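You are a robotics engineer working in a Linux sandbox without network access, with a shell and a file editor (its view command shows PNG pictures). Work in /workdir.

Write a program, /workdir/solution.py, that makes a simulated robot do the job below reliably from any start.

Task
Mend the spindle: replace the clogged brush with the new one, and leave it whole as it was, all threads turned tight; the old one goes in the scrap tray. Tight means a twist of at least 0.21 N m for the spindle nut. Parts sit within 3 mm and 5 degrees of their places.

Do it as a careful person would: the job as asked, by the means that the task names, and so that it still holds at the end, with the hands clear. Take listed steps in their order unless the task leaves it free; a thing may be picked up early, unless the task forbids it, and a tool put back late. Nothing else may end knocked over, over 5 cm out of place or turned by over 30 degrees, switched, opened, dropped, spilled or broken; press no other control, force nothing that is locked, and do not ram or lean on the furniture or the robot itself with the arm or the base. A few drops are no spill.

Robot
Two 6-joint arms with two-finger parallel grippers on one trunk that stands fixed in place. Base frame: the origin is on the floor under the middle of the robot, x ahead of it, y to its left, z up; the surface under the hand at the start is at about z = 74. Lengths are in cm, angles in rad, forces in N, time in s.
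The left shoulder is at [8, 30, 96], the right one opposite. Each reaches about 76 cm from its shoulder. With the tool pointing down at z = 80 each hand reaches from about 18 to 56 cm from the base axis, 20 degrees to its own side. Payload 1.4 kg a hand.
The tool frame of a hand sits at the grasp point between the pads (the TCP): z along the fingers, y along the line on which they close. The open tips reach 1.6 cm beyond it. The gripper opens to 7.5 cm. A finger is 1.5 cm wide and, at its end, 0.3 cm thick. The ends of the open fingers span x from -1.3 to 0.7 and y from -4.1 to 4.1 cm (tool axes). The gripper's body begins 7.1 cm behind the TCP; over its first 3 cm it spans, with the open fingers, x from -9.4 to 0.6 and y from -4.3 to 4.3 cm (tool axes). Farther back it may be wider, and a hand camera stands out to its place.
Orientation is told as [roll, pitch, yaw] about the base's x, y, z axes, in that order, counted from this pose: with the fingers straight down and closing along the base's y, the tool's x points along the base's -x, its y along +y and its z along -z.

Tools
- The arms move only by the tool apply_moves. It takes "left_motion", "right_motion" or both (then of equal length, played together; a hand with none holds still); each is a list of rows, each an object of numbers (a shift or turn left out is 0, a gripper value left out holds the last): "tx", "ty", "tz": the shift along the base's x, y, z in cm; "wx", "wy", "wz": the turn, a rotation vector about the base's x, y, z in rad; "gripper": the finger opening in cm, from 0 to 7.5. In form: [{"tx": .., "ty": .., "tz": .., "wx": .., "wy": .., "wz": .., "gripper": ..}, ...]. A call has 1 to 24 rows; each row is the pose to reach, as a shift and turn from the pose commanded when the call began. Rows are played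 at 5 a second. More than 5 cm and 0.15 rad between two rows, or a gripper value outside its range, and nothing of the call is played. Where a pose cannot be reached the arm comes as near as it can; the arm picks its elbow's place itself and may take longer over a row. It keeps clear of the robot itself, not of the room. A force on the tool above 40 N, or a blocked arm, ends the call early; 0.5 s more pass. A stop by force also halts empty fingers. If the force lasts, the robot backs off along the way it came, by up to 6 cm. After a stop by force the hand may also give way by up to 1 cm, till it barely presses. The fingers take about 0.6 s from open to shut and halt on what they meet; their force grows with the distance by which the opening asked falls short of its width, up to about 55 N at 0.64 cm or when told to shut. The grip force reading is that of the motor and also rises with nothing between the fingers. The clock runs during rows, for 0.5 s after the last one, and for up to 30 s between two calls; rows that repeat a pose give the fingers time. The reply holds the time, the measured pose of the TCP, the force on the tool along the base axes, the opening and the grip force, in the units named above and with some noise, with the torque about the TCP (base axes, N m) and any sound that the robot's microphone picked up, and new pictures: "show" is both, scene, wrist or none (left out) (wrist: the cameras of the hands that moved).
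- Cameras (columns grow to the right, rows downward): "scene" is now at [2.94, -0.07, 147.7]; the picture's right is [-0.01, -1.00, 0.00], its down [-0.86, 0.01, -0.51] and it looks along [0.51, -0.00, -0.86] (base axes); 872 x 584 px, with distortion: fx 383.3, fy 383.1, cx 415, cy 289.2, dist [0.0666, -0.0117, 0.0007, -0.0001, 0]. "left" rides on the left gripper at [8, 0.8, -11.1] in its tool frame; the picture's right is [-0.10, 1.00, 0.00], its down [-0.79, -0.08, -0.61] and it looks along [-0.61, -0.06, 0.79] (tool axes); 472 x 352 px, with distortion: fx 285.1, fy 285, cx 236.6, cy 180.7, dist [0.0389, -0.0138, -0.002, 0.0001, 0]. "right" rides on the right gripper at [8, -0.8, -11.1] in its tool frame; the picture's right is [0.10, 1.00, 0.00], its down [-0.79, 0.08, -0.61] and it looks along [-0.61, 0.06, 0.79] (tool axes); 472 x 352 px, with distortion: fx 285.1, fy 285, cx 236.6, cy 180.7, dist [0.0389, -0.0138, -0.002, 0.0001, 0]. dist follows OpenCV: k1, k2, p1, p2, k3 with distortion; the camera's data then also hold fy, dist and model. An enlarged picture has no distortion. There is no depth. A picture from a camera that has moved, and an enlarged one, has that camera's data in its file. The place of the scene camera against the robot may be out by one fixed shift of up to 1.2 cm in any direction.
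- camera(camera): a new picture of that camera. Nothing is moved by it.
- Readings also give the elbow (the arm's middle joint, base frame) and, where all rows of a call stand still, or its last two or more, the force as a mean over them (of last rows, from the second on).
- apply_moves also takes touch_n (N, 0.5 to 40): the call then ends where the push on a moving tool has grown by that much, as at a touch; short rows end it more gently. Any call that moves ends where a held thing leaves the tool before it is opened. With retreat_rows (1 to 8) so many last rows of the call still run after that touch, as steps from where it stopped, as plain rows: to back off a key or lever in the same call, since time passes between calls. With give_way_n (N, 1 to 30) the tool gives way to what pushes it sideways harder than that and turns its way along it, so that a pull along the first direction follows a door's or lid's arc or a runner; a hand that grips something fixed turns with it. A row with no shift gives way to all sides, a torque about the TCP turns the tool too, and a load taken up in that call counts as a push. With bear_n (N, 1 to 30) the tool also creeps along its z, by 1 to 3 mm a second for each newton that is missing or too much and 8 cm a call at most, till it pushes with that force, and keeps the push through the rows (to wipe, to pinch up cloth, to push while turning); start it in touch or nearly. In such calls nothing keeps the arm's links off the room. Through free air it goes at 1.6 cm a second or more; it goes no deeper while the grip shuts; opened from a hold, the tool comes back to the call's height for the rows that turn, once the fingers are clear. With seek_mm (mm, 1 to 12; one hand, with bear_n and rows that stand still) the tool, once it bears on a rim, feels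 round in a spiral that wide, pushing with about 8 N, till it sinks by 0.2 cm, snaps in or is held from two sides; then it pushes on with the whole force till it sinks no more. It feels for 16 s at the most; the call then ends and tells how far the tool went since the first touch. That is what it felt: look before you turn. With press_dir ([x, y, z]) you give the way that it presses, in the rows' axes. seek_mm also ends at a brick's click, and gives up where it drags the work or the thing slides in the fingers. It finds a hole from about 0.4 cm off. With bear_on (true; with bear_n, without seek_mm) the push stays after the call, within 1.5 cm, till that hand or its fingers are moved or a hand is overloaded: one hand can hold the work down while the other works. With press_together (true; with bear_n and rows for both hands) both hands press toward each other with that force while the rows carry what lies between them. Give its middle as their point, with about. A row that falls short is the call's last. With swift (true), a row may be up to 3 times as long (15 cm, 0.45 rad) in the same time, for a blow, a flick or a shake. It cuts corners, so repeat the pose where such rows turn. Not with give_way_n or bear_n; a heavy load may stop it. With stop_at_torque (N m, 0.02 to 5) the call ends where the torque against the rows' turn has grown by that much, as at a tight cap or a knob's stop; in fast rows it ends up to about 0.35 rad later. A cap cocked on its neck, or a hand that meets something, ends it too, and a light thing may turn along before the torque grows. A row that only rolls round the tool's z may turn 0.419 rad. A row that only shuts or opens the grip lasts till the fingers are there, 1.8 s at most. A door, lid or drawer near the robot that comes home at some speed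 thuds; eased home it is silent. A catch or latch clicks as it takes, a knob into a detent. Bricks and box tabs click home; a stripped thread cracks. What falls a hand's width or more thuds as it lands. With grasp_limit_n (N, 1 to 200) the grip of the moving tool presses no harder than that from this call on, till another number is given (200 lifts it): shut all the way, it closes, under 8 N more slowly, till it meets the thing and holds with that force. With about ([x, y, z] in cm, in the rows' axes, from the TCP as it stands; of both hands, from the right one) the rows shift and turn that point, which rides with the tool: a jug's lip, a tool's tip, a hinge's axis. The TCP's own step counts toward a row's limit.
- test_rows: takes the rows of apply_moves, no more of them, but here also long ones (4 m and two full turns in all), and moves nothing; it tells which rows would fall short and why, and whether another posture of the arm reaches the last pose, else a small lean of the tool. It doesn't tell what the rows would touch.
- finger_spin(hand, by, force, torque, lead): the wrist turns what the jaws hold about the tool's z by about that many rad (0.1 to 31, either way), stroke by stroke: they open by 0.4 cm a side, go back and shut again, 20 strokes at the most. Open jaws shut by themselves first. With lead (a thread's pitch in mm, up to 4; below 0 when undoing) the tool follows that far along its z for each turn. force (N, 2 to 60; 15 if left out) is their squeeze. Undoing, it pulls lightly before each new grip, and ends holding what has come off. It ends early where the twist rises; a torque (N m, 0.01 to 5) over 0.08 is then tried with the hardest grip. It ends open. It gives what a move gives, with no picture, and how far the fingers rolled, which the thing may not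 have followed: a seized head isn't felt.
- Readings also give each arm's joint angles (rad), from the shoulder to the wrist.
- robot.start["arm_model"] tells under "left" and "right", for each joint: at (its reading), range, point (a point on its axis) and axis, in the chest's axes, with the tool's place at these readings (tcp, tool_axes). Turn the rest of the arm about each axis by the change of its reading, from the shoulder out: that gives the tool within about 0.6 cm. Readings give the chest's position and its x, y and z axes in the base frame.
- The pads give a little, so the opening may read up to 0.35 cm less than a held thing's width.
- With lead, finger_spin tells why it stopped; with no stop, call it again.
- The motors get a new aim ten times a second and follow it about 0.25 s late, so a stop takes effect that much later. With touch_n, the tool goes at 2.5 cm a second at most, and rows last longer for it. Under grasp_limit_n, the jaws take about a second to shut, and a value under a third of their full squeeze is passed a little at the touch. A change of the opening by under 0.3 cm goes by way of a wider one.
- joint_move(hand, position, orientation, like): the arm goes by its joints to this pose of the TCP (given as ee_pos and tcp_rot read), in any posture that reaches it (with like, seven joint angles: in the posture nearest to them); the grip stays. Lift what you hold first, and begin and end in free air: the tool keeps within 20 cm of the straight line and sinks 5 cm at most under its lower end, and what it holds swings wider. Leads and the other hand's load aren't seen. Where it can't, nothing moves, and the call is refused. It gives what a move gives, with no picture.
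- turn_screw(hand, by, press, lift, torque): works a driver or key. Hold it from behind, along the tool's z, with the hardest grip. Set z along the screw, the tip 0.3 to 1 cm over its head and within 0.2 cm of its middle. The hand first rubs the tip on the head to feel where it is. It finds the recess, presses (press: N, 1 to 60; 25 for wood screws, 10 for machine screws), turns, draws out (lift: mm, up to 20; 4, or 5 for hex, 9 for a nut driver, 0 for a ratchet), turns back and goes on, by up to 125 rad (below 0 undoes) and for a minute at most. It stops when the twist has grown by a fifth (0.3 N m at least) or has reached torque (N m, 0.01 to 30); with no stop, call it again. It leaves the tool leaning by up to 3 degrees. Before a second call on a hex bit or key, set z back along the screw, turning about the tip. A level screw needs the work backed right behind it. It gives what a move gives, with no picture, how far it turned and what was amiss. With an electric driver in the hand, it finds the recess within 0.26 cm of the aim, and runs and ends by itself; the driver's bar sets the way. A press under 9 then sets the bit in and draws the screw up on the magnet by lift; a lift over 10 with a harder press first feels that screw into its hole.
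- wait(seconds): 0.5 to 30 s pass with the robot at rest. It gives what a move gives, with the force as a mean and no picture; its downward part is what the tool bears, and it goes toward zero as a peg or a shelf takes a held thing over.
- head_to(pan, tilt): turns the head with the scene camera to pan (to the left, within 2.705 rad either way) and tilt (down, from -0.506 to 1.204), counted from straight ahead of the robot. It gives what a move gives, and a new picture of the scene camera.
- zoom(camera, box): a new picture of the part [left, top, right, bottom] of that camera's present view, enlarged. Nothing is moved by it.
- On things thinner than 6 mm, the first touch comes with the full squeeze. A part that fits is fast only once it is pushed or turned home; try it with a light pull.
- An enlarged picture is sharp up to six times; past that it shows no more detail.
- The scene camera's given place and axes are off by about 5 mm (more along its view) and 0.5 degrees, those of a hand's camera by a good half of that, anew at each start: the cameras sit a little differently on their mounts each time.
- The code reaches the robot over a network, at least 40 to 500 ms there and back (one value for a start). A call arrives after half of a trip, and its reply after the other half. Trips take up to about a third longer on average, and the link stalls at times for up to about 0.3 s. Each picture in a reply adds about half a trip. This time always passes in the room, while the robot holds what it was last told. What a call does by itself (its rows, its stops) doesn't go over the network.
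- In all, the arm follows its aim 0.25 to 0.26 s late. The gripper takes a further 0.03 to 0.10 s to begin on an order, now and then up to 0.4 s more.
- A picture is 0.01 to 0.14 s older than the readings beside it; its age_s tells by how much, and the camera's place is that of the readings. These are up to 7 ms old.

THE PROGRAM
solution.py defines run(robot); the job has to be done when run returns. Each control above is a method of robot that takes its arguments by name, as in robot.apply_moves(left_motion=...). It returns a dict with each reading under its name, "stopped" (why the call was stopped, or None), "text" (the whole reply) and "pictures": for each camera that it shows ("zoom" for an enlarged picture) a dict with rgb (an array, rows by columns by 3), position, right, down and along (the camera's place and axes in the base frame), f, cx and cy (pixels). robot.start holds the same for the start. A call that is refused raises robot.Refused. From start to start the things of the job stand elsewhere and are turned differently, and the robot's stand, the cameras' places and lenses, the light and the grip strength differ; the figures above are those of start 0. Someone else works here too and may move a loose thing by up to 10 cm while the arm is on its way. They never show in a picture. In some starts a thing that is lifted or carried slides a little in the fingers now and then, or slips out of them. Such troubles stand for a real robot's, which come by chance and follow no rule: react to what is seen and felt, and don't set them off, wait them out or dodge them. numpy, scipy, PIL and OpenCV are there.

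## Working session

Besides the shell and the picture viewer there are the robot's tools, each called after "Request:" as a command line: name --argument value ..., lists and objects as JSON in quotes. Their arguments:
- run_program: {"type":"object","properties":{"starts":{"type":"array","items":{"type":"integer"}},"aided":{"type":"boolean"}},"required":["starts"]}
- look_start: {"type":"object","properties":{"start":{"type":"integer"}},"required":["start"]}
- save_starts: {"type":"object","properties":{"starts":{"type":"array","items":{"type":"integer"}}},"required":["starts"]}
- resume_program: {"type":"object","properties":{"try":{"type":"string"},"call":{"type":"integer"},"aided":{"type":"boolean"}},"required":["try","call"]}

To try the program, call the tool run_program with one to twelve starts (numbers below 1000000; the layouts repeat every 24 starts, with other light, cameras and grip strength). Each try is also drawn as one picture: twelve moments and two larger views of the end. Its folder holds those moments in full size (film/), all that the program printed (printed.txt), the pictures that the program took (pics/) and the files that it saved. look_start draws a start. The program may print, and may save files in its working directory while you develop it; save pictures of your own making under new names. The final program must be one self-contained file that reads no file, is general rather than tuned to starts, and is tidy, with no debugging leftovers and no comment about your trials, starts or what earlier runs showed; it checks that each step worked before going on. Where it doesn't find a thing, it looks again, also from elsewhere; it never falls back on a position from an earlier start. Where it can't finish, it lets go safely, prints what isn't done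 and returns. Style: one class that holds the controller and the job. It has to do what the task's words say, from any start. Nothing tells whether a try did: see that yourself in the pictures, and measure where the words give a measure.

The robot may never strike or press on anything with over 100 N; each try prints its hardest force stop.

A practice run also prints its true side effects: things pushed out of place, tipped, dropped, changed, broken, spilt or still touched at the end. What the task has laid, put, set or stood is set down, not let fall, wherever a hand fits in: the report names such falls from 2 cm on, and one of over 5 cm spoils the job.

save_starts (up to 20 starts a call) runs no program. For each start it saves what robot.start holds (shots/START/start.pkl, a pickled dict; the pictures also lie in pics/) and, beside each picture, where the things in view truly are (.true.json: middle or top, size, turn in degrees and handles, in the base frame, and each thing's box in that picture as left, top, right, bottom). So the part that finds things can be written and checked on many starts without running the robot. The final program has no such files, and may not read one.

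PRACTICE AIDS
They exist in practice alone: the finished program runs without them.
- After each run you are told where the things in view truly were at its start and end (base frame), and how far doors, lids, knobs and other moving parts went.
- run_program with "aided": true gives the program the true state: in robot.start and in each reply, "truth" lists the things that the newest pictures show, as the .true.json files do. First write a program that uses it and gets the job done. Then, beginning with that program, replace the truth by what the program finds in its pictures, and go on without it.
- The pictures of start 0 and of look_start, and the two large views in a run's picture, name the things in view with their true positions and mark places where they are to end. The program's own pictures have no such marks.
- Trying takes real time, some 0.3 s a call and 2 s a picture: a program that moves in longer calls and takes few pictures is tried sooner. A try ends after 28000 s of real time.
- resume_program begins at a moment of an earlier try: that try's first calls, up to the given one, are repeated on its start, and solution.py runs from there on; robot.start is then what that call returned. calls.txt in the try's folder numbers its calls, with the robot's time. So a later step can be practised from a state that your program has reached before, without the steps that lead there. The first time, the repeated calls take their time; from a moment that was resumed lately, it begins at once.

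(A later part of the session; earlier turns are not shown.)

```bash
cd /workdir && cat src/e_survey.py src/f_control.py
```

```text
# ---------------------------------------------------------------------------- the table from above

CELL = 0.25
STAND_EDGE, STAND_TOP = 16.5, 88.5
LEAFLET_LEAN = 26 * DEG
MAT_MIDDLE = np.array([38.0, 0.0, TABLE])
MAP_Y, MAP_X = np.meshgrid(np.arange(-48, 48, CELL), np.arange(18, 72, CELL))


def table_map(view):
    """A view laid flat on the table: the log tone of each cell, and whether it is seen."""
    pixels = project(view, np.dstack([MAP_X, MAP_Y, 0 * MAP_X + TABLE]))
    return log_tone(sample(view.rgb, pixels), 0.8), in_sight(view, pixels)


def mat_tone(view, cells):
    """The mat's tone in a view, from cells of the map of which many show it."""
    tone, seen = table_map(view)
    tone = tone[cells & seen]
    if len(tone) < 100:
        return None
    warmth = tone[:, 0] - tone[:, 2]
    return np.median(tone[warmth < np.percentile(warmth, 25) + 0.05], axis=0)


def colour_map(view):
    tone, seen = table_map(view)
    masks = {name: mask & seen for name, mask in colours(tone - view.mat).items()}
    return SimpleNamespace(eye=view.pose[:3, 3], tone=tone, masks=masks)


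def patches(mask, least):
    """The cells (x, y) of each patch of a mask that is at least so many square cm, largest first."""
    closed = cv2.morphologyEx(mask.astype(np.uint8), cv2.MORPH_CLOSE, np.ones((5, 5)))
    opened = cv2.morphologyEx(closed, cv2.MORPH_OPEN, np.ones((3, 3)))
    count, labels, stats, _ = cv2.connectedComponentsWithStats(opened)
    order = sorted(range(1, count), key=lambda k: -stats[k, 4])
    return [np.c_[MAP_X[labels == k], MAP_Y[labels == k]] for k in order if stats[k, 4] * CELL ** 2 >= least]


def footing(flat, spot, height):
    """Where a thing stands whose point at this height shows at that spot of the map."""
    eye = flat.eye
    return np.r_[eye[:2] + (spot - eye[:2]) * (1 - height / (eye[2] - TABLE)), TABLE]


def find_leaflet(flat):
    """The leaflet's lower edge as a frame (x pointing behind it) and the half width it may take up."""
    mat, white = flat.masks["mat"], flat.masks["white"]
    edge = np.roll(mat, 3, 0) & ~np.roll(white, 1, 0) & white & (MAP_X > 36)
    cells = np.c_[MAP_X[edge], MAP_Y[edge]]
    best = np.zeros((0, 2)), 0.0
    for yaw in np.arange(-30, 30.1, 1) * DEG:
        local = cells @ about(2, yaw)[:2, :2]
        for depth in np.unique(np.round(local[:, 0] * 2) / 2):
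            near = local[abs(local[:, 0] - depth) < 0.4]
            if len(near) > len(best[0]):
                best = near, yaw
    line, yaw = best
    if len(line) * CELL < 12:
        return None
    low, high = np.percentile(line[:, 1], [3, 97])
    middle = about(2, yaw) @ [line[:, 0].mean(), (low + high) / 2, TABLE]
    return SimpleNamespace(pose=pose(middle, about(2, yaw)), half=max(21.0, 42.0 - (high - low) / 2))


def behind(leaflet, eye, margin):
    """Mask of the map's cells that the leaflet, with its drawings of the parts, may cover,
    less a margin along its lower edge."""
    if leaflet is None:
        return np.zeros(MAP_X.shape, bool)
    local = carry(inverse(leaflet.pose), np.dstack([MAP_X, MAP_Y, 0 * MAP_X + TABLE]))
    eye = carry(inverse(leaflet.pose), eye)
    crossing = local[..., 1] + (eye[1] - local[..., 1]) * local[..., 0] / np.maximum(local[..., 0] - eye[0], 1)
    return (local[..., 0] > 0.4 * margin - 0.3) & (abs(crossing) < leaflet.half + 2)


# ---------------------------------------------------------------------------- loose parts

def resting(thing, spot, heading=0.0, tip=0.0):
    """Poses of a part that rests with its middle over a spot, tipped by an angle along a heading."""
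    height = thing.height / 2 * abs(np.cos(tip)) + thing.width / 2 * abs(np.sin(tip))
    return pose(spot + UP * height, about(2, heading) @ about(1, -tip)) @ pose(UP * -thing.height / 2)


def turned_over(thing):
    return pose(UP * thing.height, about(0, np.pi))


def middle_of(thing, frame):
    return carry(frame, UP * thing.height / 2)


def hull_of(thing, frame, margin):
    return cylinder(frame, thing.width / 2 + margin, -margin, thing.height + margin)


def grip_on(thing, tilt, tip=0.0):
    """A part's pose in a hand that takes it at this tilt while it is tipped so."""
    frame = resting(thing, np.zeros(3), 0.0, tip)
    return inverse(hand_over(middle_of(thing, frame) - UP * thing.depth, 0.0, tilt)) @ frame


def squared(thing, grip):
    """The same grip, told with the part's y axis on the closing line and, if both of its
    ends are alike, with its top toward the hand."""
    if thing.underside is None and grip[2, 2] > 0:
        grip = grip @ turned_over(thing)
    across = np.cross([0, 1, 0], grip[:3, 2])
    across /= np.linalg.norm(across)
    return pose(grip[:3, 3], np.c_[across, np.cross(grip[:3, 2], across), grip[:3, 2]])


def upright_tilt(grip):
    """The tilt of the hand at which a part in this grip is upright."""
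    return float(np.arctan2(-grip[0, 2], -grip[2, 2]))


def recognise(view, thing, spot):
    """The pose of a loose part near a spot, however it lies; None if the view does not show it."""
    points = np.vstack([cylinder(np.eye(4), radius, low, high) for low, high, radius, _ in thing.shape.solids])
    over = turned_over(thing)
    standing = fit_silhouette(view, thing.colour, points, [resting(thing, spot)])
    lying = fit_silhouette(view, thing.colour, points, resting(thing, spot, np.arange(12) * np.pi / 12, np.pi / 2))
    middle, toward = middle_of(thing, lying.pose), view.pose[:3, 3] - spot
    trials = [(resting(thing, spot), spread([0.6, 0.6, 0.15], 0.5 * DEG)),
              (standing.pose, spread([0.3, 0.3, 0.25], 0.5 * DEG)),
              (shifted(standing.pose, UP * 0.5), spread(0.5, 10 * DEG))]
    for turn in np.array([0, -30, 30, -60, 60, 90]) * DEG:
        frame = twisted(lying.pose, np.array([0, 0, 0, 0, 0, turn]), middle)
        trials.append((frame if frame[:3, 2] @ toward > 0 else frame @ over,
                       spread([0.4, 0.4, 0.3], [2 * DEG, 2 * DEG, 10 * DEG])))
    sides = [(thing.shape, np.eye(4))] + ([(thing.underside, over)] if thing.underside else [])
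    best, to_beat = None, 0.5
    for frame, prior in trials:
        for body, turn in sides:
            found = fit_shape(view, body, frame, prior, middle_of(thing, frame))
            if found.support > to_beat:
                best, to_beat = found.pose @ turn, found.support + 0.04
        if to_beat > 0.74:
            break
    if best is None and thing.underside is None and lying.support > 0.72 and lying.gain > standing.gain:
        return lying.pose
    return best


# ---------------------------------------------------------------------------- the job

PITCH, THREAD_LENGTH = 0.125, 0.75
TIGHT_ENOUGH, TIGHTEN_TO = 0.33, 0.45
FULL_GRIP = 200
LEAST_TILT, MOST_TILT = -38 * DEG, 45 * DEG
ROUNDS, STEPS = 14, 30


class Setback(Exception):
    """A step did not work as planned; the job looks around and carries on from what it sees."""


def part(name, body, colour, width, height, seat, depth, place="spindle", goal="spindle", underside=None):
    """A round part.  Its seat is its height on the spindle; the fingertips reach to a depth below its middle.
    Its place is one of spindle, hand, table, tray and lost; rise is how high it sits above its seat."""
    return SimpleNamespace(name=name, shape=body, underside=underside, colour=colour, width=width, height=height,
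                           seat=seat, depth=depth, opening=min(WIDE_OPEN, width + 2.6), goal=goal,
                           place=place, pose=None, rise=0.0, home=False)


class SpindleJob:
    def __init__(self, robot):
        self.robot = robot
        self.readings = dict(robot.start)
        self.arms = [self.describe_arm(name) for name in ("left", "right")]
        self.new = part("new brush", BRUSH_SHAPE, "red", 5.43, 4.0, 9.2, 0.8, place="lost")
        self.old = part("clogged brush", BRUSH_SHAPE, "dark", 5.43, 4.0, 9.2, 0.8, goal="tray")
        self.flange = part("clamp flange", FLANGE_SHAPE, "blue", 4.1, 1.1, 13.2, 0.35)
        self.nut = part("spindle nut", NUT_SHAPE, "grey", 2.75, 1.6, 14.3, 0.4, underside=NUT_UNDERSIDE)
        self.parts = [self.new, self.old, self.flange, self.nut]
        self.head = SimpleNamespace(lens=None, correction=np.eye(4), mat=None, first_tone=None)
        self.spindle = self.tray = self.leaflet = self.free_mat = None

    # ------------------------------------------------------------------------ moving

    def describe_arm(self, name):
        points = np.array(self.readings["arm_model"][name]["point"]) + self.readings["chest position"]
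        arm = SimpleNamespace(name=name, base=np.r_[points[0, :2], points[1, 2]], sightings=[],
                              held=None, grip=None, mat=None, mount_known=False,
                              lens=self.readings["pictures"][name])
        arm.aim = self.reading(arm)
        arm.mount = arm.given_mount = inverse(arm.aim) @ camera_pose(arm.lens)
        return arm

    def call(self, control, **arguments):
        reply = getattr(self.robot, control)(**arguments)
        self.readings.update(reply)
        return reply

    def reading(self, arm):
        roll, pitch, yaw = self.readings[arm.name + "_tcp_rot"]
        turn = about(2, yaw) @ about(1, pitch) @ about(0, roll) @ FINGERS_DOWN
        return pose(self.readings[arm.name + "_ee_pos"], turn)

    def tool(self, arm):
        return true_pose(arm, self.reading(arm))

    def width(self, arm):
        return self.readings[arm.name + "_grip_width"]

    def twist_felt(self, arm):
        """The torque about the vertical that the hand feels, positive when it is held back tightening."""
        return self.readings[arm.name + "_wrist_torque"][2]

    def play(self, arm, readings, opening=None, **options):
        """Move from the arm's last aim through these readings, one a row.  Tells why it stopped, if it did."""
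        size = int(np.ceil(len(readings) / np.ceil(len(readings) / 24)))
        for first in range(0, len(readings), size):
            batch = readings[first:first + size]
            rows = [dict(zip(("tx", "ty", "tz", "wx", "wy", "wz"), map(float, twist_between(arm.aim, row))))
                    for row in batch]
            if opening is not None:
                rows[0]["gripper"] = float(opening)
            stopped = self.call("apply_moves", **{arm.name + "_motion": rows}, **options)["stopped"]
            arm.aim = self.reading(arm) if stopped else batch[-1]
            if stopped:
                return stopped
        return None

    def glide(self, arm, *tools, pace=3.0, rest=0, **options):
        """Move straight from pose to pose at pace cm a row, then stand still for some rows."""
        rows = [arm.aim]
        for tool in tools:
            goal = reading_for(arm, tool)
            twist = twist_between(rows[-1], goal)
            length = max(np.linalg.norm(twist[:3]) / pace, np.linalg.norm(twist[3:]) / 0.14)
            rows += list(straight(rows[-1], goal, eased(length)))
        return self.play(arm, rows[1:] + rows[-1:] * rest, **options)

    def nudge(self, arm, shift, pace=0.5, rest=2, **options):
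        """Shift the arm's aim, keeping whatever load it has."""
        shares = eased(np.linalg.norm(shift) / pace)
        rows = [shifted(arm.aim, share * np.asarray(shift)) for share in shares]
        return self.play(arm, rows + rows[-1:] * rest, **options)

    def open_hand(self, arm, opening):
        self.play(arm, [arm.aim] * 2, opening)
        arm.held = None

    def shut_hand(self, arm, thing, force):
        self.play(arm, [arm.aim] * 3, 0, grasp_limit_n=force)
        if not self.feels(arm, thing):
            raise Setback(f"the fingers did not shut on the {thing.name}")

    def feels(self, arm, thing):
        return -0.45 < self.width(arm) - thing.width < 0.3

    def loose(self, but=None):
        return [each for each in self.parts if each.place in ("table", "tray") and each is not but]

    def gaps(self, tools, balls, taking=None):
        """Least distance of balls that ride on the tool from each thing in the room, the spindle's column first."""
        points = balls[:, :3] @ np.swapaxes(tools[..., :3, :3], -1, -2) + tools[..., None, :3, 3]
        height = points[..., 2] - TABLE

        def post(point, radius, top):
            return np.maximum(np.linalg.norm(points[..., :2] - point[:2], axis=-1) - radius, height - top)

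        def box(frame, half):
            return (abs(carry(inverse(frame), points)[..., :2]) - half).max(-1)

        column = [(4.0, 6.8), (2.0, 9.2), (0.6, SHAFT_TIP)]
        column += [(each.width / 2, each.seat + each.rise + each.height) for each in self.parts
                   if each.place in ("spindle", "lost") and each is not taking]
        plate = [np.maximum(box(self.spindle, SPINDLE.plate[:2]), height - SPINDLE.plate[3])]
        plate += [post(carry(self.spindle, [x, y, 0]), 0.6, 1.55) for x, y in BOLTS]
        gaps = [np.min([post(self.shaft_point(0), *level) for level in column], axis=0), np.min(plate, axis=0),
                np.maximum(points[..., 0] - STAND_EDGE, points[..., 2] - STAND_TOP)]
        for each in self.loose(but=taking):
            hull, middle = hull_of(each, each.pose, 0.0), middle_of(each, each.pose)
            gaps.append(post(middle, np.linalg.norm((hull - middle)[:, :2], axis=1).max(), hull[:, 2].max() - TABLE))
        if self.tray is not None:
            gaps.append(np.maximum(abs(box(self.tray, TRAY_HALF) + 0.15) - 0.15, height - TRAY_RIM))
        if self.leaflet is not None:
            local = carry(inverse(self.leaflet.pose), points)
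            face = height * np.sin(LEAFLET_LEAN) - (local[..., 0] + 0.7) * np.cos(LEAFLET_LEAN)
            gaps.append(np.max([face, height - 27, abs(local[..., 1]) - self.leaflet.half], axis=0))
        return np.stack([(gap - balls[:, 3]).min(-1) for gap in gaps], axis=-1)

    def headroom(self, tools, balls):
        """Least height of balls that ride on the tool above the table."""
        return (tools[..., 2, :3] @ balls[:, :3].T - balls[:, 3]).min(-1) + tools[..., 2, 3] - TABLE

    def slack(self, arm, tools):
        return posture(arm.base, reading_for(arm, tools)).slack

    def riders(self, arm, opening):
        """Balls that fill out the hand and the underside of what it holds."""
        balls = hand_balls(max(self.width(arm), opening or 0))
        if arm.held is None:
            return balls
        rim = cylinder(arm.grip, arm.held.width / 2 - 0.5, 0.5, arm.held.height - 0.5)[::2]
        ends = carry(arm.grip, [[0, 0, 0.5], [0, 0, arm.held.height - 0.5]])
        return np.vstack([balls, np.c_[np.vstack([rim, ends]), np.full(len(rim) + 2, 0.5)]])

    def heading_to(self, arm, point):
        return float(np.arctan2(point[1] - arm.base[1], point[0] - arm.base[0]))

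    def hand_heading(self, arm):
        tool = self.tool(arm)
        return float(np.arctan2(-tool[0, 1], tool[1, 1]))

    def route(self, arm, goal, balls, easing):
        """Tool poses, one a row, on the best clear way to a pose; None if there is none.  A held part is
        kept low over the table.  easing (0 to 1) tells how far the hand takes an easy tilt on the way."""
        ends = np.array([true_pose(arm, arm.aim), goal])
        angles = Rotation.from_matrix(ends[:, :3, :3] @ FINGERS_DOWN).as_euler("xyz")
        ahead = np.array([self.heading_to(arm, end[:3, 3]) for end in ends])
        angles[:, 2] = ahead + wrap(angles[:, 2] - ahead)

        def tools_at(ways):
            """Poses for rows of: the share of the way across, the height, a pull toward the shoulder."""
            blend = np.c_[1 - ways[:, 0], ways[:, 0]]
            points, turns = blend @ ends[:, :3, 3], blend @ angles
            turns[:, 1] -= easing * np.sin(np.pi * ways[:, 0]) ** 0.5 * (turns[:, 1] + 20 * DEG)
            back = (arm.base - points)[:, :2]
            points = np.c_[points[:, :2] + back * (ways[:, 2] / np.linalg.norm(back, axis=1))[:, None], ways[:, 1]]
            return pose(points, Rotation.from_euler("xyz", turns).as_matrix() @ FINGERS_DOWN)

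        across = np.linalg.norm(ends[1, :2, 3] - ends[0, :2, 3])
        shares = np.linspace(0, 1, 2 + int(max(across / 1.6, np.ptp(angles, axis=0).max() / 0.12, 16 * easing)))
        heights = np.unique(np.r_[TABLE + np.arange(3, 28, 1.5), ends[:, 2, 3]])
        grid = np.stack(np.meshgrid(shares, heights, np.arange(0, 12.1, 2), indexing="ij"), axis=-1)
        first, last = (0, heights.searchsorted(ends[0, 2, 3]), 0), (-1, heights.searchsorted(ends[1, 2, 3]), 0)
        tools = tools_at(grid.reshape(-1, 3)).reshape(grid.shape[:3] + (4, 4))
        gaps, slack, above = self.gaps(tools, balls), self.slack(arm, tools), self.headroom(tools, balls)
        cost = 1 + 3 * (np.maximum(0, 1.8 - gaps) ** 2).sum(-1) + 40 * np.maximum(0, 0.08 - slack)
        cost += abs(above - 4.5) / 3 if arm.held else np.maximum(0, 7 - above) / 2
        cost[(gaps < np.minimum(0.5, np.minimum(gaps[first], gaps[last]) - 0.1)).any(-1)
             | (slack < min(0.0, slack[first], slack[last])) | (above < min(1.5, above[first], above[last]))] = np.inf
        way = cheapest_way(tools[..., :3, 3], cost, first, last)
        if way is None:
            return None
        way = grid[tuple(way.T)]
        way[1:-1] = gaussian_filter1d(way, 0.7, axis=0, mode="nearest")[1:-1]
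        way = np.array([np.interp(np.arange(0, len(way) - 0.99, 0.125), np.arange(len(way)), each) for each in way.T])
        tools = tools_at(way.T)
        steps = np.array([twist_between(a, b) for a, b in zip(tools, tools[1:])])
        rows = np.maximum(np.linalg.norm(steps[:, :3], axis=1) / (2.0 if arm.held else 3.2),
                          np.linalg.norm(steps[:, 3:], axis=1) / 0.12)
        reached = np.r_[0, np.cumsum(rows + 1e-6)]
        return tools[np.minimum(reached.searchsorted(eased(reached[-1]) * reached[-1]), len(tools) - 1)]

    def travel(self, arm, goal, opening=None, rest=0):
        """Go to a pose by a clear way within reach."""
        balls = self.riders(arm, opening)
        tools = self.route(arm, goal, balls, 0)
        if tools is None:
            tools = self.route(arm, goal, balls, 1)
        if tools is None:
            raise Setback("there is no clear way for the hand")
        rows = list(reading_for(arm, tools))
        stopped = self.play(arm, rows + rows[-1:] * rest, opening)
        if stopped:
            raise Setback(f"the hand was stopped on its way ({stopped})")
        lag = twist_between(arm.aim, self.reading(arm))
        if rest:
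            arm.aim = twisted(arm.aim, lag * (1.0 if np.linalg.norm(lag[:3]) > 1.5 else 0.2))

    def park(self, arm):
        heading = np.sign(arm.base[1]) * 30 * DEG
        goal = hand_over(arm.base + about(2, heading) @ [23, 0, 0], heading, 10 * DEG)
        if np.linalg.norm(self.tool(arm)[:3, 3] - goal[:3, 3]) < 4:
            return
        if self.spindle is None:
            self.glide(arm, goal, pace=4.0)
        else:
            self.travel(arm, goal)
```

```bash
cd /workdir && cat src/g_seeing.py
```

```text
    # ------------------------------------------------------------------------ seeing

    def enlarge(self, camera, lens, frame, point, width):
        """An undistorted picture that shows about so many cm around a point."""
        size = np.array(np.shape(lens["rgb"])[1::-1])
        local = carry(inverse(frame), point)
        depth = max(local[2], 1.0)
        half = size / size[0] * np.clip(lens["f"] * width / depth, size[0] / 6, size[0]) / 2
        middle = np.clip([lens["cx"], lens["cy"]] + lens["f"] * local[:2] / depth, half, size - half)
        box = [int(round(value)) for value in np.r_[middle - half, middle + half]]
        return self.call("zoom", camera=camera, box=box)["pictures"]["zoom"]

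    def head_view(self, point, width):
        head = self.head
        picture = self.enlarge("scene", head.lens, head.correction @ camera_pose(head.lens), point, width)
        view = make_view(picture, head.correction @ camera_pose(picture), head.mat)
        return without(view, [(x, y, STAND_TOP - 0.5) for x in (5, STAND_EDGE) for y in (-45, 45)])

    def hand_view(self, arm, point, width, mask=True):
        """The hand camera's view of a point, with the tool's pose at that moment.
        The hand and what it holds are masked, unless told otherwise."""
        picture = self.enlarge(arm.name, arm.lens, self.tool(arm) @ arm.mount, point, width)
        reading = camera_pose(picture) @ inverse(arm.given_mount)
        tool = true_pose(arm, reading)
        view = make_view(picture, tool @ arm.mount, arm.mat)
        view.tool, view.reading = tool, reading
        return without(view, *[carry(tool, block) for block in hand_blocks(self.width(arm)) if mask])

    def view_past_load(self, arm, point, width):
        view = self.hand_view(arm, point, width)
        return without(view, hull_of(arm.held, view.tool @ arm.grip, 0.25))

    def without_known(self, view, but=None):
        """A view in which the spindle's column and the other loose parts are masked."""
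        column = [cylinder(self.spindle, max(r0, r1) + 0.1, max(low, 1.2), high)
                  for low, high, r0, r1 in self.spindle_shape().solids]
        hulls = column + [hull_of(each, each.pose, 0.1) for each in self.loose(but)]
        return without(view, *[hull for hull in hulls if carry(inverse(view.pose), hull)[:, 2].min() > 1])

    def learn_mount(self, arm):
        """Find where the camera truly sits on the hand from how it sees the open fingers."""
        if arm.mount_known:
            return
        view = self.hand_view(arm, self.tool(arm)[:3, 3], 16, mask=False)
        edges = finger_edges(self.width(arm))
        found = fit(view, lambda eye: edges, view.tool, spread(0.3, 0.25 * DEG), view.tool[:3, 3])
        if found.support > 0.65:
            arm.mount, arm.mount_known = inverse(found.pose) @ view.pose, True

    def shaft_point(self, height):
        return carry(self.spindle, [0, 0, height])

    def spindle_shape(self, but=None):
        return stacked(SPINDLE, [each for each in self.parts if each.place == "spindle" and each is not but])

    def sight_spindle(self, arm, view, but=None):
        """Correct the arm's readings by where its camera sees the spindle.  Gives the fit, if any."""
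        error, prior = expected_error(arm, view.reading), error_doubt(arm, view.reading) + spread(0.1, 0.4 * DEG)
        found = fit_shape(view, self.spindle_shape(but), self.spindle, prior, view.tool[:3, 3])
        if found.support < 0.5:
            return None
        firmness = np.linalg.inv(found.cov) - np.linalg.inv(prior)
        measured = twist_between(view.reading, self.spindle @ inverse(found.pose) @ view.tool)
        evidence = np.linalg.inv(found.cov) @ (measured - error) + firmness @ error
        soften = np.linalg.inv(np.eye(6) + firmness @ spread(0.03, 0.08 * DEG))
        add_sighting(arm, view.reading, soften @ firmness, soften @ evidence)
        found.now = true_pose(arm, view.reading) @ inverse(view.tool) @ found.pose
        return found

    def go_to_look(self, arm, point, aside, tilt, back):
        """Bring the open fingers to some cm short of a point, headed so many degrees aside from the way
        to it, or as near to that as the arm reaches.  False if there is no room there."""
        ahead = self.heading_to(arm, point)
        heading = ahead + aside * DEG
        for short in range(15):
            fingertips = point - about(2, heading) @ [back, 0, 0] - about(2, ahead) @ [short, 0, 0]
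            goal = hand_over(fingertips, heading, tilt * DEG)
            if self.slack(arm, goal) > 0.05 and self.gaps(goal, hand_balls(WIDE_OPEN)).min() > 2:
                self.travel(arm, goal, WIDE_OPEN, rest=2)
                return True
        return False

    def ready(self, arm):
        """Have the other arm out of the way, and this one's errors known from looks at the spindle."""
        for other in self.arms:
            if other is not arm:
                self.park(other)
        for height, *stance in [(21, 0, 22, 9), (19, -55, 16, 6), (19, 55, 16, 6),
                                (14, 0, 35, 12), (18, -30, 30, 10), (18, 30, 30, 10)]:
            if len(arm.sightings) < 3 and self.go_to_look(arm, self.shaft_point(height), *stance):
                self.learn_mount(arm)
                view = self.hand_view(arm, self.shaft_point(9), 40)
                if arm.mount_known and self.sight_spindle(arm, view) and arm.mat is None:
                    arm.mat = mat_tone(self.without_known(view), self.free_mat)
        if len(arm.sightings) < 2 or arm.mat is None:
            raise Setback(f"the {arm.name} hand's camera did not find the spindle")

    def inspect_grip(self, arm):
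        """See how the held part lies between the fingers.  False if the camera cannot make it out."""
        thing = arm.held
        if not self.feels(arm, thing):
            raise Setback(f"the {thing.name} has left the fingers")
        if not -90 * DEG < upright_tilt(arm.grip) < 38 * DEG:
            return False
        view = self.hand_view(arm, middle_of(thing, self.tool(arm) @ arm.grip), thing.width + 5)
        axes = block_diag(view.tool[:3, :3], view.tool[:3, :3])
        best = None
        for slide, turn in ((0.35, 5), (0.8, 10), (0.8, 25)):
            prior = axes @ spread([slide, 0.06, slide], np.array([1, turn, 1]) * DEG) @ axes.T
            found = fit_shape(view, thing.shape, view.tool @ arm.grip, prior, carry(view.tool, FINGERTIP))
            if found.support > (best.support + 0.05 if best else 0.45):
                best = found
            if best and best.support > 0.62:
                break
        if best:
            arm.grip = squared(thing, inverse(view.tool) @ best.pose)
        return best is not None

    def see_on_shaft(self, arm, thing, *rises):
        """Look for a part on the shaft, near one of these heights above its seat, and note where it is."""
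        view = self.hand_view(arm, self.shaft_point(thing.seat - 1 + np.mean(rises)), 17 + np.ptp(rises))
        low, high = thing.seat + min(rises) - 0.3, thing.seat + max(rises) + thing.height + 0.4
        seen = self.sight_spindle(arm, without(view, cylinder(self.spindle, thing.width / 2 + 0.2, low, high)), thing)
        if seen is None:
            raise Setback("the hand's camera did not find the spindle")
        frames = [seen.pose @ pose(UP * (thing.seat + rise)) for rise in rises]
        prior = spread([0.02, 0.02, 0.35], 0.7 * DEG)
        found = max((fit_shape(view, thing.shape, frame, prior, frame[:3, 3]) for frame in frames),
                    key=lambda each: each.support)
        if found.support < 0.45:
            thing.place = "lost"
            return False
        thing.place, thing.rise = "spindle", carry(inverse(seen.pose), found.pose[:3, 3])[2] - thing.seat
        return True

    def check_on_shaft(self, arm, thing, rise):
        if not self.see_on_shaft(arm, thing, rise):
            raise Setback(f"the {thing.name} is not seen on the shaft")

    def see_loose(self, look, thing, spot):
        """Look for a part near a spot, in a view taken by look(point, width), and note where it is."""
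        view = look(spot + UP * thing.height / 2, thing.width + 9)
        found = recognise(self.without_known(view, but=thing), thing, spot)
        if found is None:
            return False
        thing.pose, thing.place, thing.rise, thing.home = found, "table", 0.0, False
        if self.tray is not None:
            hull = carry(inverse(self.tray), hull_of(thing, found, -0.6))
            if (abs(hull[:, :2]) < TRAY_HALF).all():
                thing.place = "tray"
        return True

    def likely_spots(self, view, thing, cells=True):
        """Spots where a view shows a patch of a part's colour and size."""
        flat = colour_map(self.without_known(view, but=thing))
        mask = flat.masks[thing.colour] & cells & ~behind(self.leaflet, flat.eye, thing.height)
        size = thing.width * (thing.width + thing.height) / 1.3
        found = [each for each in patches(mask, size / 5) if len(each) * CELL ** 2 < 5 * size]
        found.sort(key=lambda each: abs(np.log(len(each) * CELL ** 2 / size)))
        return [footing(flat, each.mean(0), thing.height / 2) for each in found[:4]]

    def see_tray(self, view, guess):
        frames = guess @ pose(np.zeros(3), about(2, np.arange(12) * np.pi / 12))
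        found = fit_silhouette(view, "yellow", TRAY_CORNERS, frames)
        if found.support > 0.75:
            self.tray = found.pose
        return found.support > 0.75

    def find_spindle(self):
        """Find the spindle with the head camera, and correct that camera's place by it."""
        head, prior = self.head, spread(0.7, np.array([0.3, 0.3, 3]) * DEG)
        for pan, tilt in ((0.0, 1.05), (0.0, 0.92), (0.2, 1.0), (-0.2, 1.0)):
            head.lens = self.call("head_to", pan=pan, tilt=tilt)["pictures"]["scene"]
            view = self.head_view(MAT_MIDDLE, 105)
            view.mat = head.mat = mat_tone(view, np.hypot(MAP_X - MAT_MIDDLE[0], MAP_Y / 2) < 14)
            flat = colour_map(view)
            green = flat.masks["green"] & ~behind(find_leaflet(flat), flat.eye, 0.0)
            for cells in sorted(patches(green, 50), key=lambda each: abs(each[:, 1].mean()))[:3]:
                middle, _, angle = cv2.minAreaRect(cells.astype(np.float32))
                guess = pose(footing(flat, np.array(middle), 0.8), about(2, ((angle + 45) % 90 - 45) * DEG))
                view = self.head_view(carry(guess, UP * 7), 36)
                found = fit_shape(view, self.spindle_shape(), guess, prior, guess[:3, 3])
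                if found.support > 0.5:
                    turn = about(2, np.arctan2(found.pose[1, 0], found.pose[0, 0]))
                    self.spindle = pose(np.r_[found.pose[:2, 3], TABLE], turn)
                    head.correction = self.spindle @ inverse(found.pose)
                    return
        raise Setback("the spindle is not to be seen")

    def survey(self):
        """With both arms out of the way, see from the head where everything is."""
        for arm in self.arms:
            self.learn_mount(arm)
            self.park(arm)
        if self.spindle is None:
            self.find_spindle()
        view = self.head_view(MAT_MIDDLE, 105)
        flat = colour_map(view)
        self.leaflet = find_leaflet(flat) or self.leaflet
        clear = ~behind(self.leaflet, flat.eye, 0.0)
        self.free_mat = flat.masks["mat"] & clear
        if self.head.first_tone is None:
            self.head.first_tone = flat.tone
        self.tray = None
        for cells in patches(flat.masks["yellow"] & clear, 40)[:2]:
            guess = pose(footing(flat, cells.mean(0), TRAY_RIM / 2))
            if self.see_tray(self.head_view(guess[:3, 3], 34), guess):
                break
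        sought = [each for each in self.parts if each.place != "spindle"]
        for thing in sought:
            thing.place = "lost"
        changed = abs(flat.tone - self.head.first_tone).max(-1) > 0.12
        for thing in sought:
            spots = self.likely_spots(view, thing, changed if thing in (self.old, self.nut) else True)
            if not any(self.see_loose(self.head_view, thing, spot) for spot in spots) and spots:
                thing.pose = pose(spots[0])

    def search(self, thing):
        """Look with the hand cameras for a part that the head did not see: on the shaft, then all around."""
        arms = sorted(self.arms, key=lambda arm: (not arm.sightings, np.linalg.norm(arm.base - self.shaft_point(0))))
        self.ready(arms[0])
        rises = np.arange(0, SHAFT_TIP - thing.seat - 0.3, 0.75)
        for aside in (0, 40):
            if self.go_to_look(arms[0], self.shaft_point(SHAFT_TIP + 3), aside, 15, 3):
                if self.see_on_shaft(arms[0], thing, *rises):
                    return
        points = [self.shaft_point(0) + [x, y, 0] for x, y in ((7, 0), (-10, 0), (0, -18), (0, 18))]
        points = [frame[:3, 3] for frame in (thing.pose, self.tray) if frame is not None] + points
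        for arm in arms:
            self.ready(arm)
            look = partial(self.hand_view, arm)
            for point, aside in product(points, (-60, 0, 60)):
                if self.go_to_look(arm, np.r_[point[:2], TABLE + 14], aside, 0, 5):
                    spots = self.likely_spots(look(point, 90), thing)
                    if any(self.see_loose(look, thing, spot) for spot in spots):
                        return
        raise Setback(f"the {thing.name} is nowhere to be seen")
```

```bash
cd /workdir && cat src/h_steps.py; cat dev/wrap.py dev/mk.sh dev/full.py
```

```text
    # ------------------------------------------------------------------------ planning

    def site(self, thing, place, spot=None):
        """Where a part stands at a place, and how far it has to rise from there to be clear."""
        if place == "spindle":
            return SimpleNamespace(point=self.shaft_point(thing.seat), rise=SHAFT_TIP + 1.1 - thing.seat)
        if place == "tray":
            return SimpleNamespace(point=carry(self.tray, [0, 0, TRAY_FLOOR]) if spot is None else spot, rise=4.3)
        return SimpleNamespace(point=spot, rise=thing.height - thing.hold_at + 2.0)

    def site_of(self, thing):
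        return self.site(thing, thing.place, None if thing.place == "spindle" else thing.pose[:3, 3])

    def stance(self, arm, thing, grip, site):
        """Cost and tool pose of the best heading for a hand that has a part so in its grip at a site."""
        aside = np.arange(-90, 91, 10) * DEG
        hand = inverse(grip)
        ahead = self.heading_to(arm, site.point) - np.arctan2(-hand[0, 1], hand[1, 1])
        tools = pose(site.point, about(2, ahead + aside)) @ hand
        column = np.array([shifted(tools, UP * share * site.rise) for share in (0, 0.5, 1)])
        slack = self.slack(arm, column).min(0)
        gaps = self.gaps(column, hand_balls(thing.opening), thing).min(0)
        cost = aside ** 2 + 2 * (np.maximum(0, 1.6 - gaps) ** 2).sum(-1) + 15 * np.maximum(0, 0.15 - slack)
        cost[(slack < 0.02) | (gaps.min(-1) < 0)] = np.inf
        return cost.min(), tools[cost.argmin()]

    def plan(self, thing, *sites):
        """The arm and grip that serve best at all these sites, or None."""
        best, steepest = None, 25 if sites[-1].point[2] > TABLE + 5 else 35
        for arm in self.arms:
            for tilt in (12, 16, 20, 25, 30, 35):
                grip = inverse(hand_over(UP * thing.hold_at, 0.0, tilt * DEG))
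                cost = ((tilt - 12) / 10) ** 2 + (1.0 if not arm.sightings else 0.0)
                cost += sum(self.stance(arm, thing, grip, site)[0] for site in sites)
                if tilt <= steepest and cost < (best.cost if best else np.inf):
                    best = SimpleNamespace(cost=cost, arm=arm, grip=grip)
        return best

    def free_spots(self):
        """Spots on the mat with room for a part and the hand: near the spindle, far from the table's edge."""
        mat = cv2.morphologyEx(self.flat.mat.astype(np.uint8), cv2.MORPH_CLOSE, np.ones((7, 7)))
        mat[behind(self.leaflet, self.flat.eye)] = 0
        room = CELL * cv2.distanceTransform(np.pad(mat, 1), cv2.DIST_L2, 5)[1:-1, 1:-1]
        for each in self.parts:
            if each.place == "table" and each.pose is not None:
                room = np.minimum(room, np.hypot(MAP_X - each.pose[0, 3], MAP_Y - each.pose[1, 3]) - each.width / 2)
        spots = np.dstack([MAP_X, MAP_Y, 0 * MAP_X + TABLE, room])[::8, ::8].reshape(-1, 4)
        spots = spots[spots[:, 3] > 3.5]
        away = spots[:, :3] - self.spindle[:3, 3]
        cost = 0.25 * np.linalg.norm(away, axis=1) + 0.2 * np.maximum(0, -away[:, 0]) + np.maximum(0, 6 - spots[:, 3])
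        return spots[np.argsort(cost), :3]

    def way_station(self, thing, onward, arm=None):
        """A plan and a free spot to which it takes a part, and from which that can go on to the onward place.
        With an arm, the plan is to keep the grip that it has."""
        options = []
        for rank, spot in enumerate(self.free_spots()[:150]):
            site = self.site(thing, "table", spot)
            if arm is None:
                there = self.plan(thing, self.site_of(thing), site)
            else:
                there = SimpleNamespace(cost=self.stance(arm, thing, arm.grip, site)[0])
            further = there and there.cost < np.inf and self.plan(thing, site, self.site(thing, onward))
            if further:
                options.append((there.cost + further.cost + 0.15 * rank, rank, there, site))
            if len(options) == 10:
                break
        if not options:
            raise Setback(f"there is no place within reach for the {thing.name}")
        return min(options)[2:]

    # ------------------------------------------------------------------------ handling

    def sink(self, arm, tool, what, pace=1.0):
        """Go over a pose and straight down to it."""
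        over = tool.copy()
        over[2, 3] = self.tool(arm)[2, 3]
        if self.glide(arm, over, tool, pace=pace, rest=2) or self.tool(arm)[2, 3] - tool[2, 3] > 0.8:
            raise Setback(f"the hand met something on its way down to the {what}")

    def reach_for(self, arm, thing, grip):
        """Bring the open fingers around a part, looking at it on the way."""
        self.ready(arm)
        for _ in range(3):
            site = self.site_of(thing)
            cost, tool = self.stance(arm, thing, grip, site)
            if cost == np.inf:
                raise Setback(f"the {thing.name} is out of the {arm.name} hand's reach")
            self.travel(arm, shifted(tool, UP * site.rise), thing.opening, rest=2)
            if thing.place == "spindle":
                self.height_over_seat(arm, thing)
                break
            self.find_loose(arm, thing)
            shift = thing.pose[:3, 3] - site.point
            tool = shifted(tool, shift)
            if np.linalg.norm(shift) < 1.2:
                break
        self.sink(arm, tool, thing.name)

    def lift(self, arm, thing, standing, rise):
        """With the fingers shut on a part that stands at a point, take it straight up."""
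        arm.held, arm.grip = thing, inverse(self.tool(arm)) @ pose(standing)
        thing.place = "hand"
        stopped = self.glide(arm, shifted(self.tool(arm), UP * rise), pace=1.0, rest=2)
        if stopped:
            raise Setback(f"the {thing.name} did not come up ({stopped})")
        self.inspect_grip(arm)

    def take(self, arm, thing, grip):
        self.reach_for(arm, thing, grip)
        site = self.site_of(thing)
        self.shut_hand(arm, thing, FULL_GRIP)
        self.lift(arm, thing, site.point, site.rise + 0.3)

    def hover(self, arm, site):
        """Carry the held part to above a site and see how it lies in the fingers."""
        cost, tool = self.stance(arm, arm.held, arm.grip, site)
        if cost == np.inf:
            raise Setback(f"the hand cannot bring the {arm.held.name} to its place")
        self.travel(arm, shifted(tool, UP * site.rise), rest=2)
        self.inspect_grip(arm)

    def held_pose(self, arm):
        return self.tool(arm) @ arm.grip

    def upright_at(self, arm, point):
        """The tool pose, headed as now, that has the held part upright on a point."""
        held = self.held_pose(arm)
        return pose(point, rotation(np.cross(held[:3, 2], UP)) @ held[:3, :3]) @ inverse(arm.grip)

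    def set_down(self, arm, place, site):
        """Stand the held part on the table or in the tray, let go and rise."""
        thing = arm.held
        self.hover(arm, site)
        if place == "tray":
            self.find_tray(arm)
            site = self.site(thing, "tray")
        tool = self.upright_at(arm, site.point)
        self.sink(arm, shifted(tool, UP * 0.6), place)
        self.glide(arm, shifted(tool, UP * -0.35), pace=0.4, rest=2)
        standing = self.held_pose(arm)[:3, 3]
        if not self.feels(arm, thing) or standing[2] > site.point[2] + 0.8:
            raise Setback(f"the {thing.name} did not come down")
        self.open_hand(arm, thing.width + 1.6)
        thing.place, thing.pose = place, pose(np.r_[standing[:2], site.point[2]])
        self.glide(arm, shifted(self.tool(arm), UP * site.rise), pace=1.5)

    def try_shaft(self, arm, aside):
        """Line the held part's bore up with the shaft's tip and lower it.  True if it went on."""
        thing = arm.held
        view = self.hand_view(arm, self.shaft_point(12), 20)
        view = without(view, cylinder(view.tool @ arm.grip, thing.width / 2 + 0.3, -0.1, thing.height))
        seen = self.sight_spindle(arm, view)
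        if seen is None:
            raise Setback("the hand's camera did not find the spindle")
        tip = carry(seen.now, [0, 0, SHAFT_TIP])
        target = tip + about(2, self.hand_heading(arm)) @ aside
        self.glide(arm, self.upright_at(arm, target + UP * 0.55), pace=0.5, rest=2)
        for _ in range(4):
            miss = target - self.held_pose(arm)[:3, 3]
            if np.linalg.norm(miss[:2]) < 0.07:
                break
            self.nudge(arm, np.r_[0.8 * miss[:2], 0.3 * (miss[2] + 0.4)])
        self.nudge(arm, UP * (tip[2] - 1.0 - (true_pose(arm, arm.aim) @ arm.grip)[2, 3]), pace=0.3)
        self.inspect_grip(arm)
        if tip[2] - self.held_pose(arm)[2, 3] > 0.45:
            return True
        self.glide(arm, self.upright_at(arm, np.r_[self.held_pose(arm)[:2, 3], tip[2] + 1.3]), pace=0.6, rest=2)
        self.inspect_grip(arm)
        return False

    def slide_on(self, arm):
        """Put the held part onto the shaft and slide it down as far as it goes."""
        thing = arm.held
        self.hover(arm, self.site(thing, "spindle"))
        asides = [(0, 0, 0), (0, 0, 0), (-0.17, 0, 0), (0.17, 0, 0), (0, 0.17, 0), (0, -0.17, 0)]
        if not any(self.try_shaft(arm, aside) for aside in asides):
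            raise Setback(f"the {thing.name} did not go onto the shaft")
        rest = self.shaft_point(thing.seat + (THREAD_LENGTH if thing is self.nut else 0))
        for press in (0.35, 1.0):
            self.glide(arm, self.upright_at(arm, rest - UP * press), pace=0.6, rest=2)
            if self.held_pose(arm)[2, 3] - rest[2] < 0.45:
                return
        raise Setback(f"the {thing.name} stuck on the shaft")

    def leave_on_shaft(self, arm, thing):
        self.open_hand(arm, thing.opening)
        thing.place = "spindle"
        self.glide(arm, shifted(self.tool(arm), UP * self.site_of(thing).rise), pace=1.5, rest=2)
        if self.height_over_seat(arm, thing) > 0.2:
            raise Setback(f"the {thing.name} is not down on its seat")

    # ------------------------------------------------------------------------ the nut

    def nut_pose(self, rise, heading, tilt):
        fingertips = self.shaft_point(self.nut.seat + self.nut.hold_at) + np.multiply.outer(rise, UP)
        return hand_over(fingertips, heading, tilt)

    def sweep(self, arm):
        """The tilt and the range of headings with which an arm can turn the nut farthest."""
        ahead, aside = self.heading_to(arm, self.spindle[:3, 3]), np.arange(-80, 81, 5) * DEG
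        best = None
        for tilt in np.array([12, 16, 20, 25]) * DEG:
            tools = np.array([self.nut_pose(rise, ahead + aside, tilt) for rise in (0.0, THREAD_LENGTH + 0.5)])
            gaps = self.gaps(tools, hand_balls(4.2), self.nut)
            fine = ((self.slack(arm, tools) > 0.05) & (np.delete(gaps, 2, -1).min(-1) > 1)).all(0)
            runs = np.split(np.arange(len(aside)), np.flatnonzero(~fine))
            run = max((each[fine[each]] for each in runs), key=len)
            merit = len(run) - 15 * tilt
            if len(run) > 6 and (best is None or merit > best.merit):
                low, high = ahead + aside[run[[0, -1]]]
                best = SimpleNamespace(merit=merit, tilt=tilt, low=low, high=high, middle=(low + high) / 2,
                                       lead=PITCH * (high - low) / (2 * np.pi))
        if best is None:
            raise Setback(f"the {arm.name} hand cannot turn the nut")
        return best

    def hand_heading(self, arm):
        tool = self.tool(arm)
        return float(np.arctan2(-tool[0, 1], tool[1, 1]))

    def swing(self, arm, start, end, rises, tilt, pace, **options):
        """Turn the hand about the shaft from one heading to another, from one rise of the nut to another."""
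        shares = eased(abs(end - start) / pace)
        tools = self.nut_pose(rises[0] + shares * (rises[1] - rises[0]), start + shares * (end - start), tilt)
        rows = list(reading_for(arm, tools))
        return self.play(arm, rows + rows[-1:], swift=pace > 0.14, **options)

    def regrip(self, arm, heading, rise, tilt, force):
        """Let go of the nut, swing round to a heading and take hold again."""
        self.open_hand(arm, self.nut.width + 1.4)
        now = heading + wrap(self.hand_heading(arm) - heading)
        if self.swing(arm, now, heading, (rise, rise), tilt, 0.33):
            raise Setback("the hand met something at the nut")
        self.shut_hand(arm, self.nut, force)

    def go_to_nut(self, arm, sweep):
        """Bring the open fingers around the nut on the shaft, and tell how high it is above its seat."""
        self.travel(arm, self.nut_pose(2.6, sweep.middle, sweep.tilt), self.nut.opening, rest=2)
        rise = self.height_over_seat(arm, self.nut, THREAD_LENGTH / 2)
        self.sink(arm, self.nut_pose(rise, sweep.middle, sweep.tilt), self.nut.name)
        return rise

    def unscrew(self, arm):
        """Turn the nut off its thread and lift it clear of the shaft."""
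        self.ready(arm)
        sweep = self.sweep(arm)
        rise = self.go_to_nut(arm, sweep)
        self.tight = False
        for _ in range(6):
            for _ in range(max(1, int(np.ceil((THREAD_LENGTH + 0.02 - rise) / sweep.lead)))):
                self.regrip(arm, sweep.low, rise, sweep.tilt, FULL_GRIP if rise < 0.08 else 30)
                if self.swing(arm, sweep.low, sweep.high, (rise, rise + sweep.lead), sweep.tilt, 0.28):
                    raise Setback("the hand was stopped while it turned the nut")
                rise = min(rise + sweep.lead, THREAD_LENGTH)
            self.regrip(arm, sweep.middle, rise, sweep.tilt, FULL_GRIP)
            before = self.tool(arm)[2, 3]
            self.nudge(arm, UP * 0.9, pace=0.3)
            gain = self.tool(arm)[2, 3] - before
            if gain > 0.4:
                self.lift(arm, self.nut, self.shaft_point(self.nut.seat + rise + gain),
                          self.site_of(self.nut).rise + 0.3 - rise - gain)
                return
            self.nudge(arm, UP * -0.9, pace=0.3)
            self.open_hand(arm, self.nut.opening)
            rise = self.height_over_seat(arm, self.nut, rise)
        raise Setback("the nut did not come off")

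    def screw_down(self, arm, sweep, rise):
        """With the open fingers around the nut, run it down its thread and tighten it."""
        for stroke in range(32):
            self.regrip(arm, sweep.high, rise, sweep.tilt, 30)
            low = rise - (0.3 if rise > THREAD_LENGTH - 0.15 else 0.0)
            stopped = self.swing(arm, sweep.high, sweep.low, (low, low - sweep.lead), sweep.tilt, 0.28,
                                 stop_at_torque=0.2)
            resisted = stopped or self.twist_felt(arm) > 0.22
            rise = max(0.0, rise - sweep.lead)
            if resisted or stroke % 4 == 3:
                self.open_hand(arm, self.nut.opening)
                rise = self.height_over_seat(arm, self.nut, rise)
                if resisted and rise < 0.1:
                    break
        else:
            raise Setback("the nut did not run down")
        heading, most = sweep.middle + 0.3, 0.0
        self.regrip(arm, heading, 0.0, sweep.tilt, FULL_GRIP)
        for _ in range(16):
            self.swing(arm, heading, heading - 0.05, (0, 0), sweep.tilt, 0.05)
            heading -= 0.05
            most = max(most, self.twist_felt(arm))
            if most > TIGHTEN_TO:
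                break
        self.tight = most > TIGHT_ENOUGH
        print(f"The nut took a twist of {most:.2f} N m.")
        self.leave_on_shaft(arm, self.nut)

    # ------------------------------------------------------------------------ the steps

    def take_off(self, thing):
        """Take a part off the shaft and stand it on the mat."""
        plan, _ = self.way_station(thing, "spindle")
        if thing is self.nut:
            self.unscrew(plan.arm)
        else:
            self.take(plan.arm, thing, plan.grip)
        self.set_down(plan.arm, "table", self.way_station(thing, "spindle", plan.arm)[1])

    def bring(self, thing, place):
        """Bring a part to the tray or onto the shaft, or to a spot from which the other arm can."""
        goal = self.site(thing, place)
        plan = self.plan(thing, self.site_of(thing), goal)
        if plan is None:
            plan, goal = self.way_station(thing, place)
            place = "table"
        arm = plan.arm
        self.take(arm, thing, plan.grip)
        if place != "spindle":
            self.set_down(arm, place, goal)
            return
        self.slide_on(arm)
        if thing is self.nut:
            self.open_hand(arm, thing.opening)
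            thing.place = "spindle"
            self.screw_down(arm, self.sweep(arm), self.height_over_seat(arm, thing, THREAD_LENGTH))
        else:
            self.leave_on_shaft(arm, thing)

    def step(self):
        """Do the next thing that is missing.  False when nothing is."""
        if self.old.place == "spindle" and self.nut.place == "spindle":
            self.take_off(self.nut)
        elif self.old.place == "spindle" and self.flange.place == "spindle":
            self.take_off(self.flange)
        elif self.old.place != "tray":
            self.bring(self.old, "tray")
        elif self.new.place != "spindle":
            self.bring(self.new, "spindle")
        elif self.flange.place != "spindle":
            self.bring(self.flange, "spindle")
        elif self.nut.place != "spindle":
            self.bring(self.nut, "spindle")
        else:
            return False
        return True

    def work(self):
        for arm in self.arms:
            self.learn_mount(arm)
        self.survey()
        while self.step():
            pass
        self.survey()


# ======================= DEV ONLY =======================
import pickle, time, traceback, sys, os
np.set_printoptions(precision=2, suppress=True, linewidth=200)
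LOG = []; FITS = []
_DEV = open('dev.txt', 'w'); _print = print
def dprint(*a, **k): _print(*a, file=_DEV, flush=True)
def print(*a, **k): _print(*a); dprint('PRINT', *a)
class Spy:
    def __init__(s, robot):
        s._r = robot; s.start = robot.start; s.Refused = robot.Refused; s.n = 0; s.last = dict(robot.start)
    def __getattr__(s, name):
        def call(**kw):
            r = getattr(s._r, name)(**kw); s.n += 1; s.last.update(r)
            e = {k: v for k, v in s.last.items() if k not in ('pictures', 'arm_model')}
            e['call'] = name; e['kw'] = kw; e['n'] = s.n
            e['pics'] = {c: dict(p) for c, p in (r.get('pictures') or {}).items()}
            LOG.append(e)
            if name != 'zoom':
                x = [l for l in r['text'].split('\n') if l and not l.startswith(('left_', 'right_', 'chest', 'head', 'time', 'truth', 'left joints', 'right joints'))]
                if x or r['stopped']: dprint('   #%d t=%s STOPPED=%s TEXT %s' % (s.n, r.get('time_s'), r['stopped'], x))
            return r
        return call
_fit = fit
def fit(view, edges, frame, prior, pivot, *a):
    r = _fit(view, edges, frame, prior, pivot, *a)
    f = sys._getframe(1)
    if f.f_code.co_name == 'fit_shape': body = f.f_locals['body']; f = f.f_back
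    else: body = None
    while f.f_code.co_name.startswith('<'): f = f.f_back
    who = f.f_code.co_name
    px, n, _ = edge_geometry(view, edges, r.pose, r.pose[:3, 3])
    w = nearest_edges(view, px, n, 1.0)[1] if len(px) else []
    FITS.append(dict(who=who, n=len(LOG), px=px, w=w, covered=np.packbits(view.covered), pose=view.pose, f=view.f, centre=view.centre,
                     pic=[i for i, e in enumerate(LOG) for p in e['pics'].values() if p['rgb'] is view.rgb or (p['rgb'].shape == view.rgb.shape and p['f'] == view.f and np.array_equal(p['rgb'], view.rgb))][-1],
                     frame=frame, prior=prior, pivot=pivot, body=body and vars(body), res=vars(r), tool=getattr(view, 'tool', None), reading=getattr(view, 'reading', None)))
    dprint('   fit%d #%d %s sup %.2f n %d d %s deg %s sd %s %s' % (len(FITS) - 1, len(LOG), who, r.support, len(px), r.twist[:3], r.twist[3:] / DEG, np.sqrt(np.diag(r.cov))[:3], np.sqrt(np.diag(r.cov))[3:] / DEG))
    return r
def truth(name):
    t = LOG[-1].get('truth') if LOG else None
    t = t['things'] if isinstance(t, dict) else t
    for x in t or ():
        if x['name'] == name: return x
def show(job, arm, tag=''):
    L = job.readings; h = arm.name; T = job.tool(arm)
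    dprint('  #%d' % len(LOG), tag, 't', L['time_s'], 'tip', carry(T, FINGERTIP) - job.spindle[:3, 3], 'rot', L[h + '_tcp_rot'], 'F', L[h + '_contact_force'], 'T', L[h + '_wrist_torque'], 'w', L[h + '_grip_width'], L[h + '_grip_force'])
def dev_run(robot, body):
    t = time.time(); c = time.process_time()
    try: body(Spy(robot))
    except Exception as e: traceback.print_exc(file=_DEV); print('CRASH', repr(e), traceback.format_tb(e.__traceback__)[-1][-200:])
    finally:
        print('DEV real %.0f s cpu %.0f s calls %d' % (time.time() - t, time.process_time() - c, len(LOG)))
        for e in LOG:
            for p in e['pics'].values(): p['rgb'] = cv2.imencode('.png', p['rgb'])[1]
        pickle.dump(dict(log=LOG, fits=FITS, start={k: v for k, v in robot.start.items() if k != 'pictures'}), open('log.pkl', 'wb'))

def _trace(name, after=False):
    f = getattr(SpindleJob, name)
    def g(self, *a, **k):
        d = [getattr(x, 'name', x if isinstance(x, (str, int, float)) else '.') for x in a]
        if not after: dprint('#%d t=%s %s %s' % (len(LOG), self.readings['time_s'], name, d))
        r = f(self, *a, **k)
        if after:
            arm = a[0]; extra = ''
            if arm.held is not None and arm.grip is not None:
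                H = self.tool(arm) @ arm.grip; extra = ' held %s lean %s' % (H[:3, 3] - self.spindle[:3, 3], H[:2, 2] / DEG)
                t = truth(arm.held.name)
                if t: extra += ' true %s %s' % (t['centre'], t['tilt'])
            show(self, arm, '%s %s -> %s%s' % (name, d[1:], r if isinstance(r, (float, str)) else '', extra)) if self.spindle is not None else None
        return r
    setattr(SpindleJob, name, g)
for _n in 'survey take_off bring unscrew screw_down slide_on set_down leave_on_shaft take recover'.split():
    if hasattr(SpindleJob, _n): _trace(_n)
for _n in 'glide nudge swing shut_hand inspect_grip height_over_seat'.split(): _trace(_n, True)
#!/bin/bash
# usage: mk.sh experiment.py  (dev build)
cd /workdir; cat src/[a-y]_*.py dev/wrap.py "$1" > solution.py; python -m pyflakes solution.py 2>/dev/null | head -20; python -c "import ast;ast.parse(open('solution.py').read())"
def run(robot): dev_run(robot, lambda r: SpindleJob(r).work())
```

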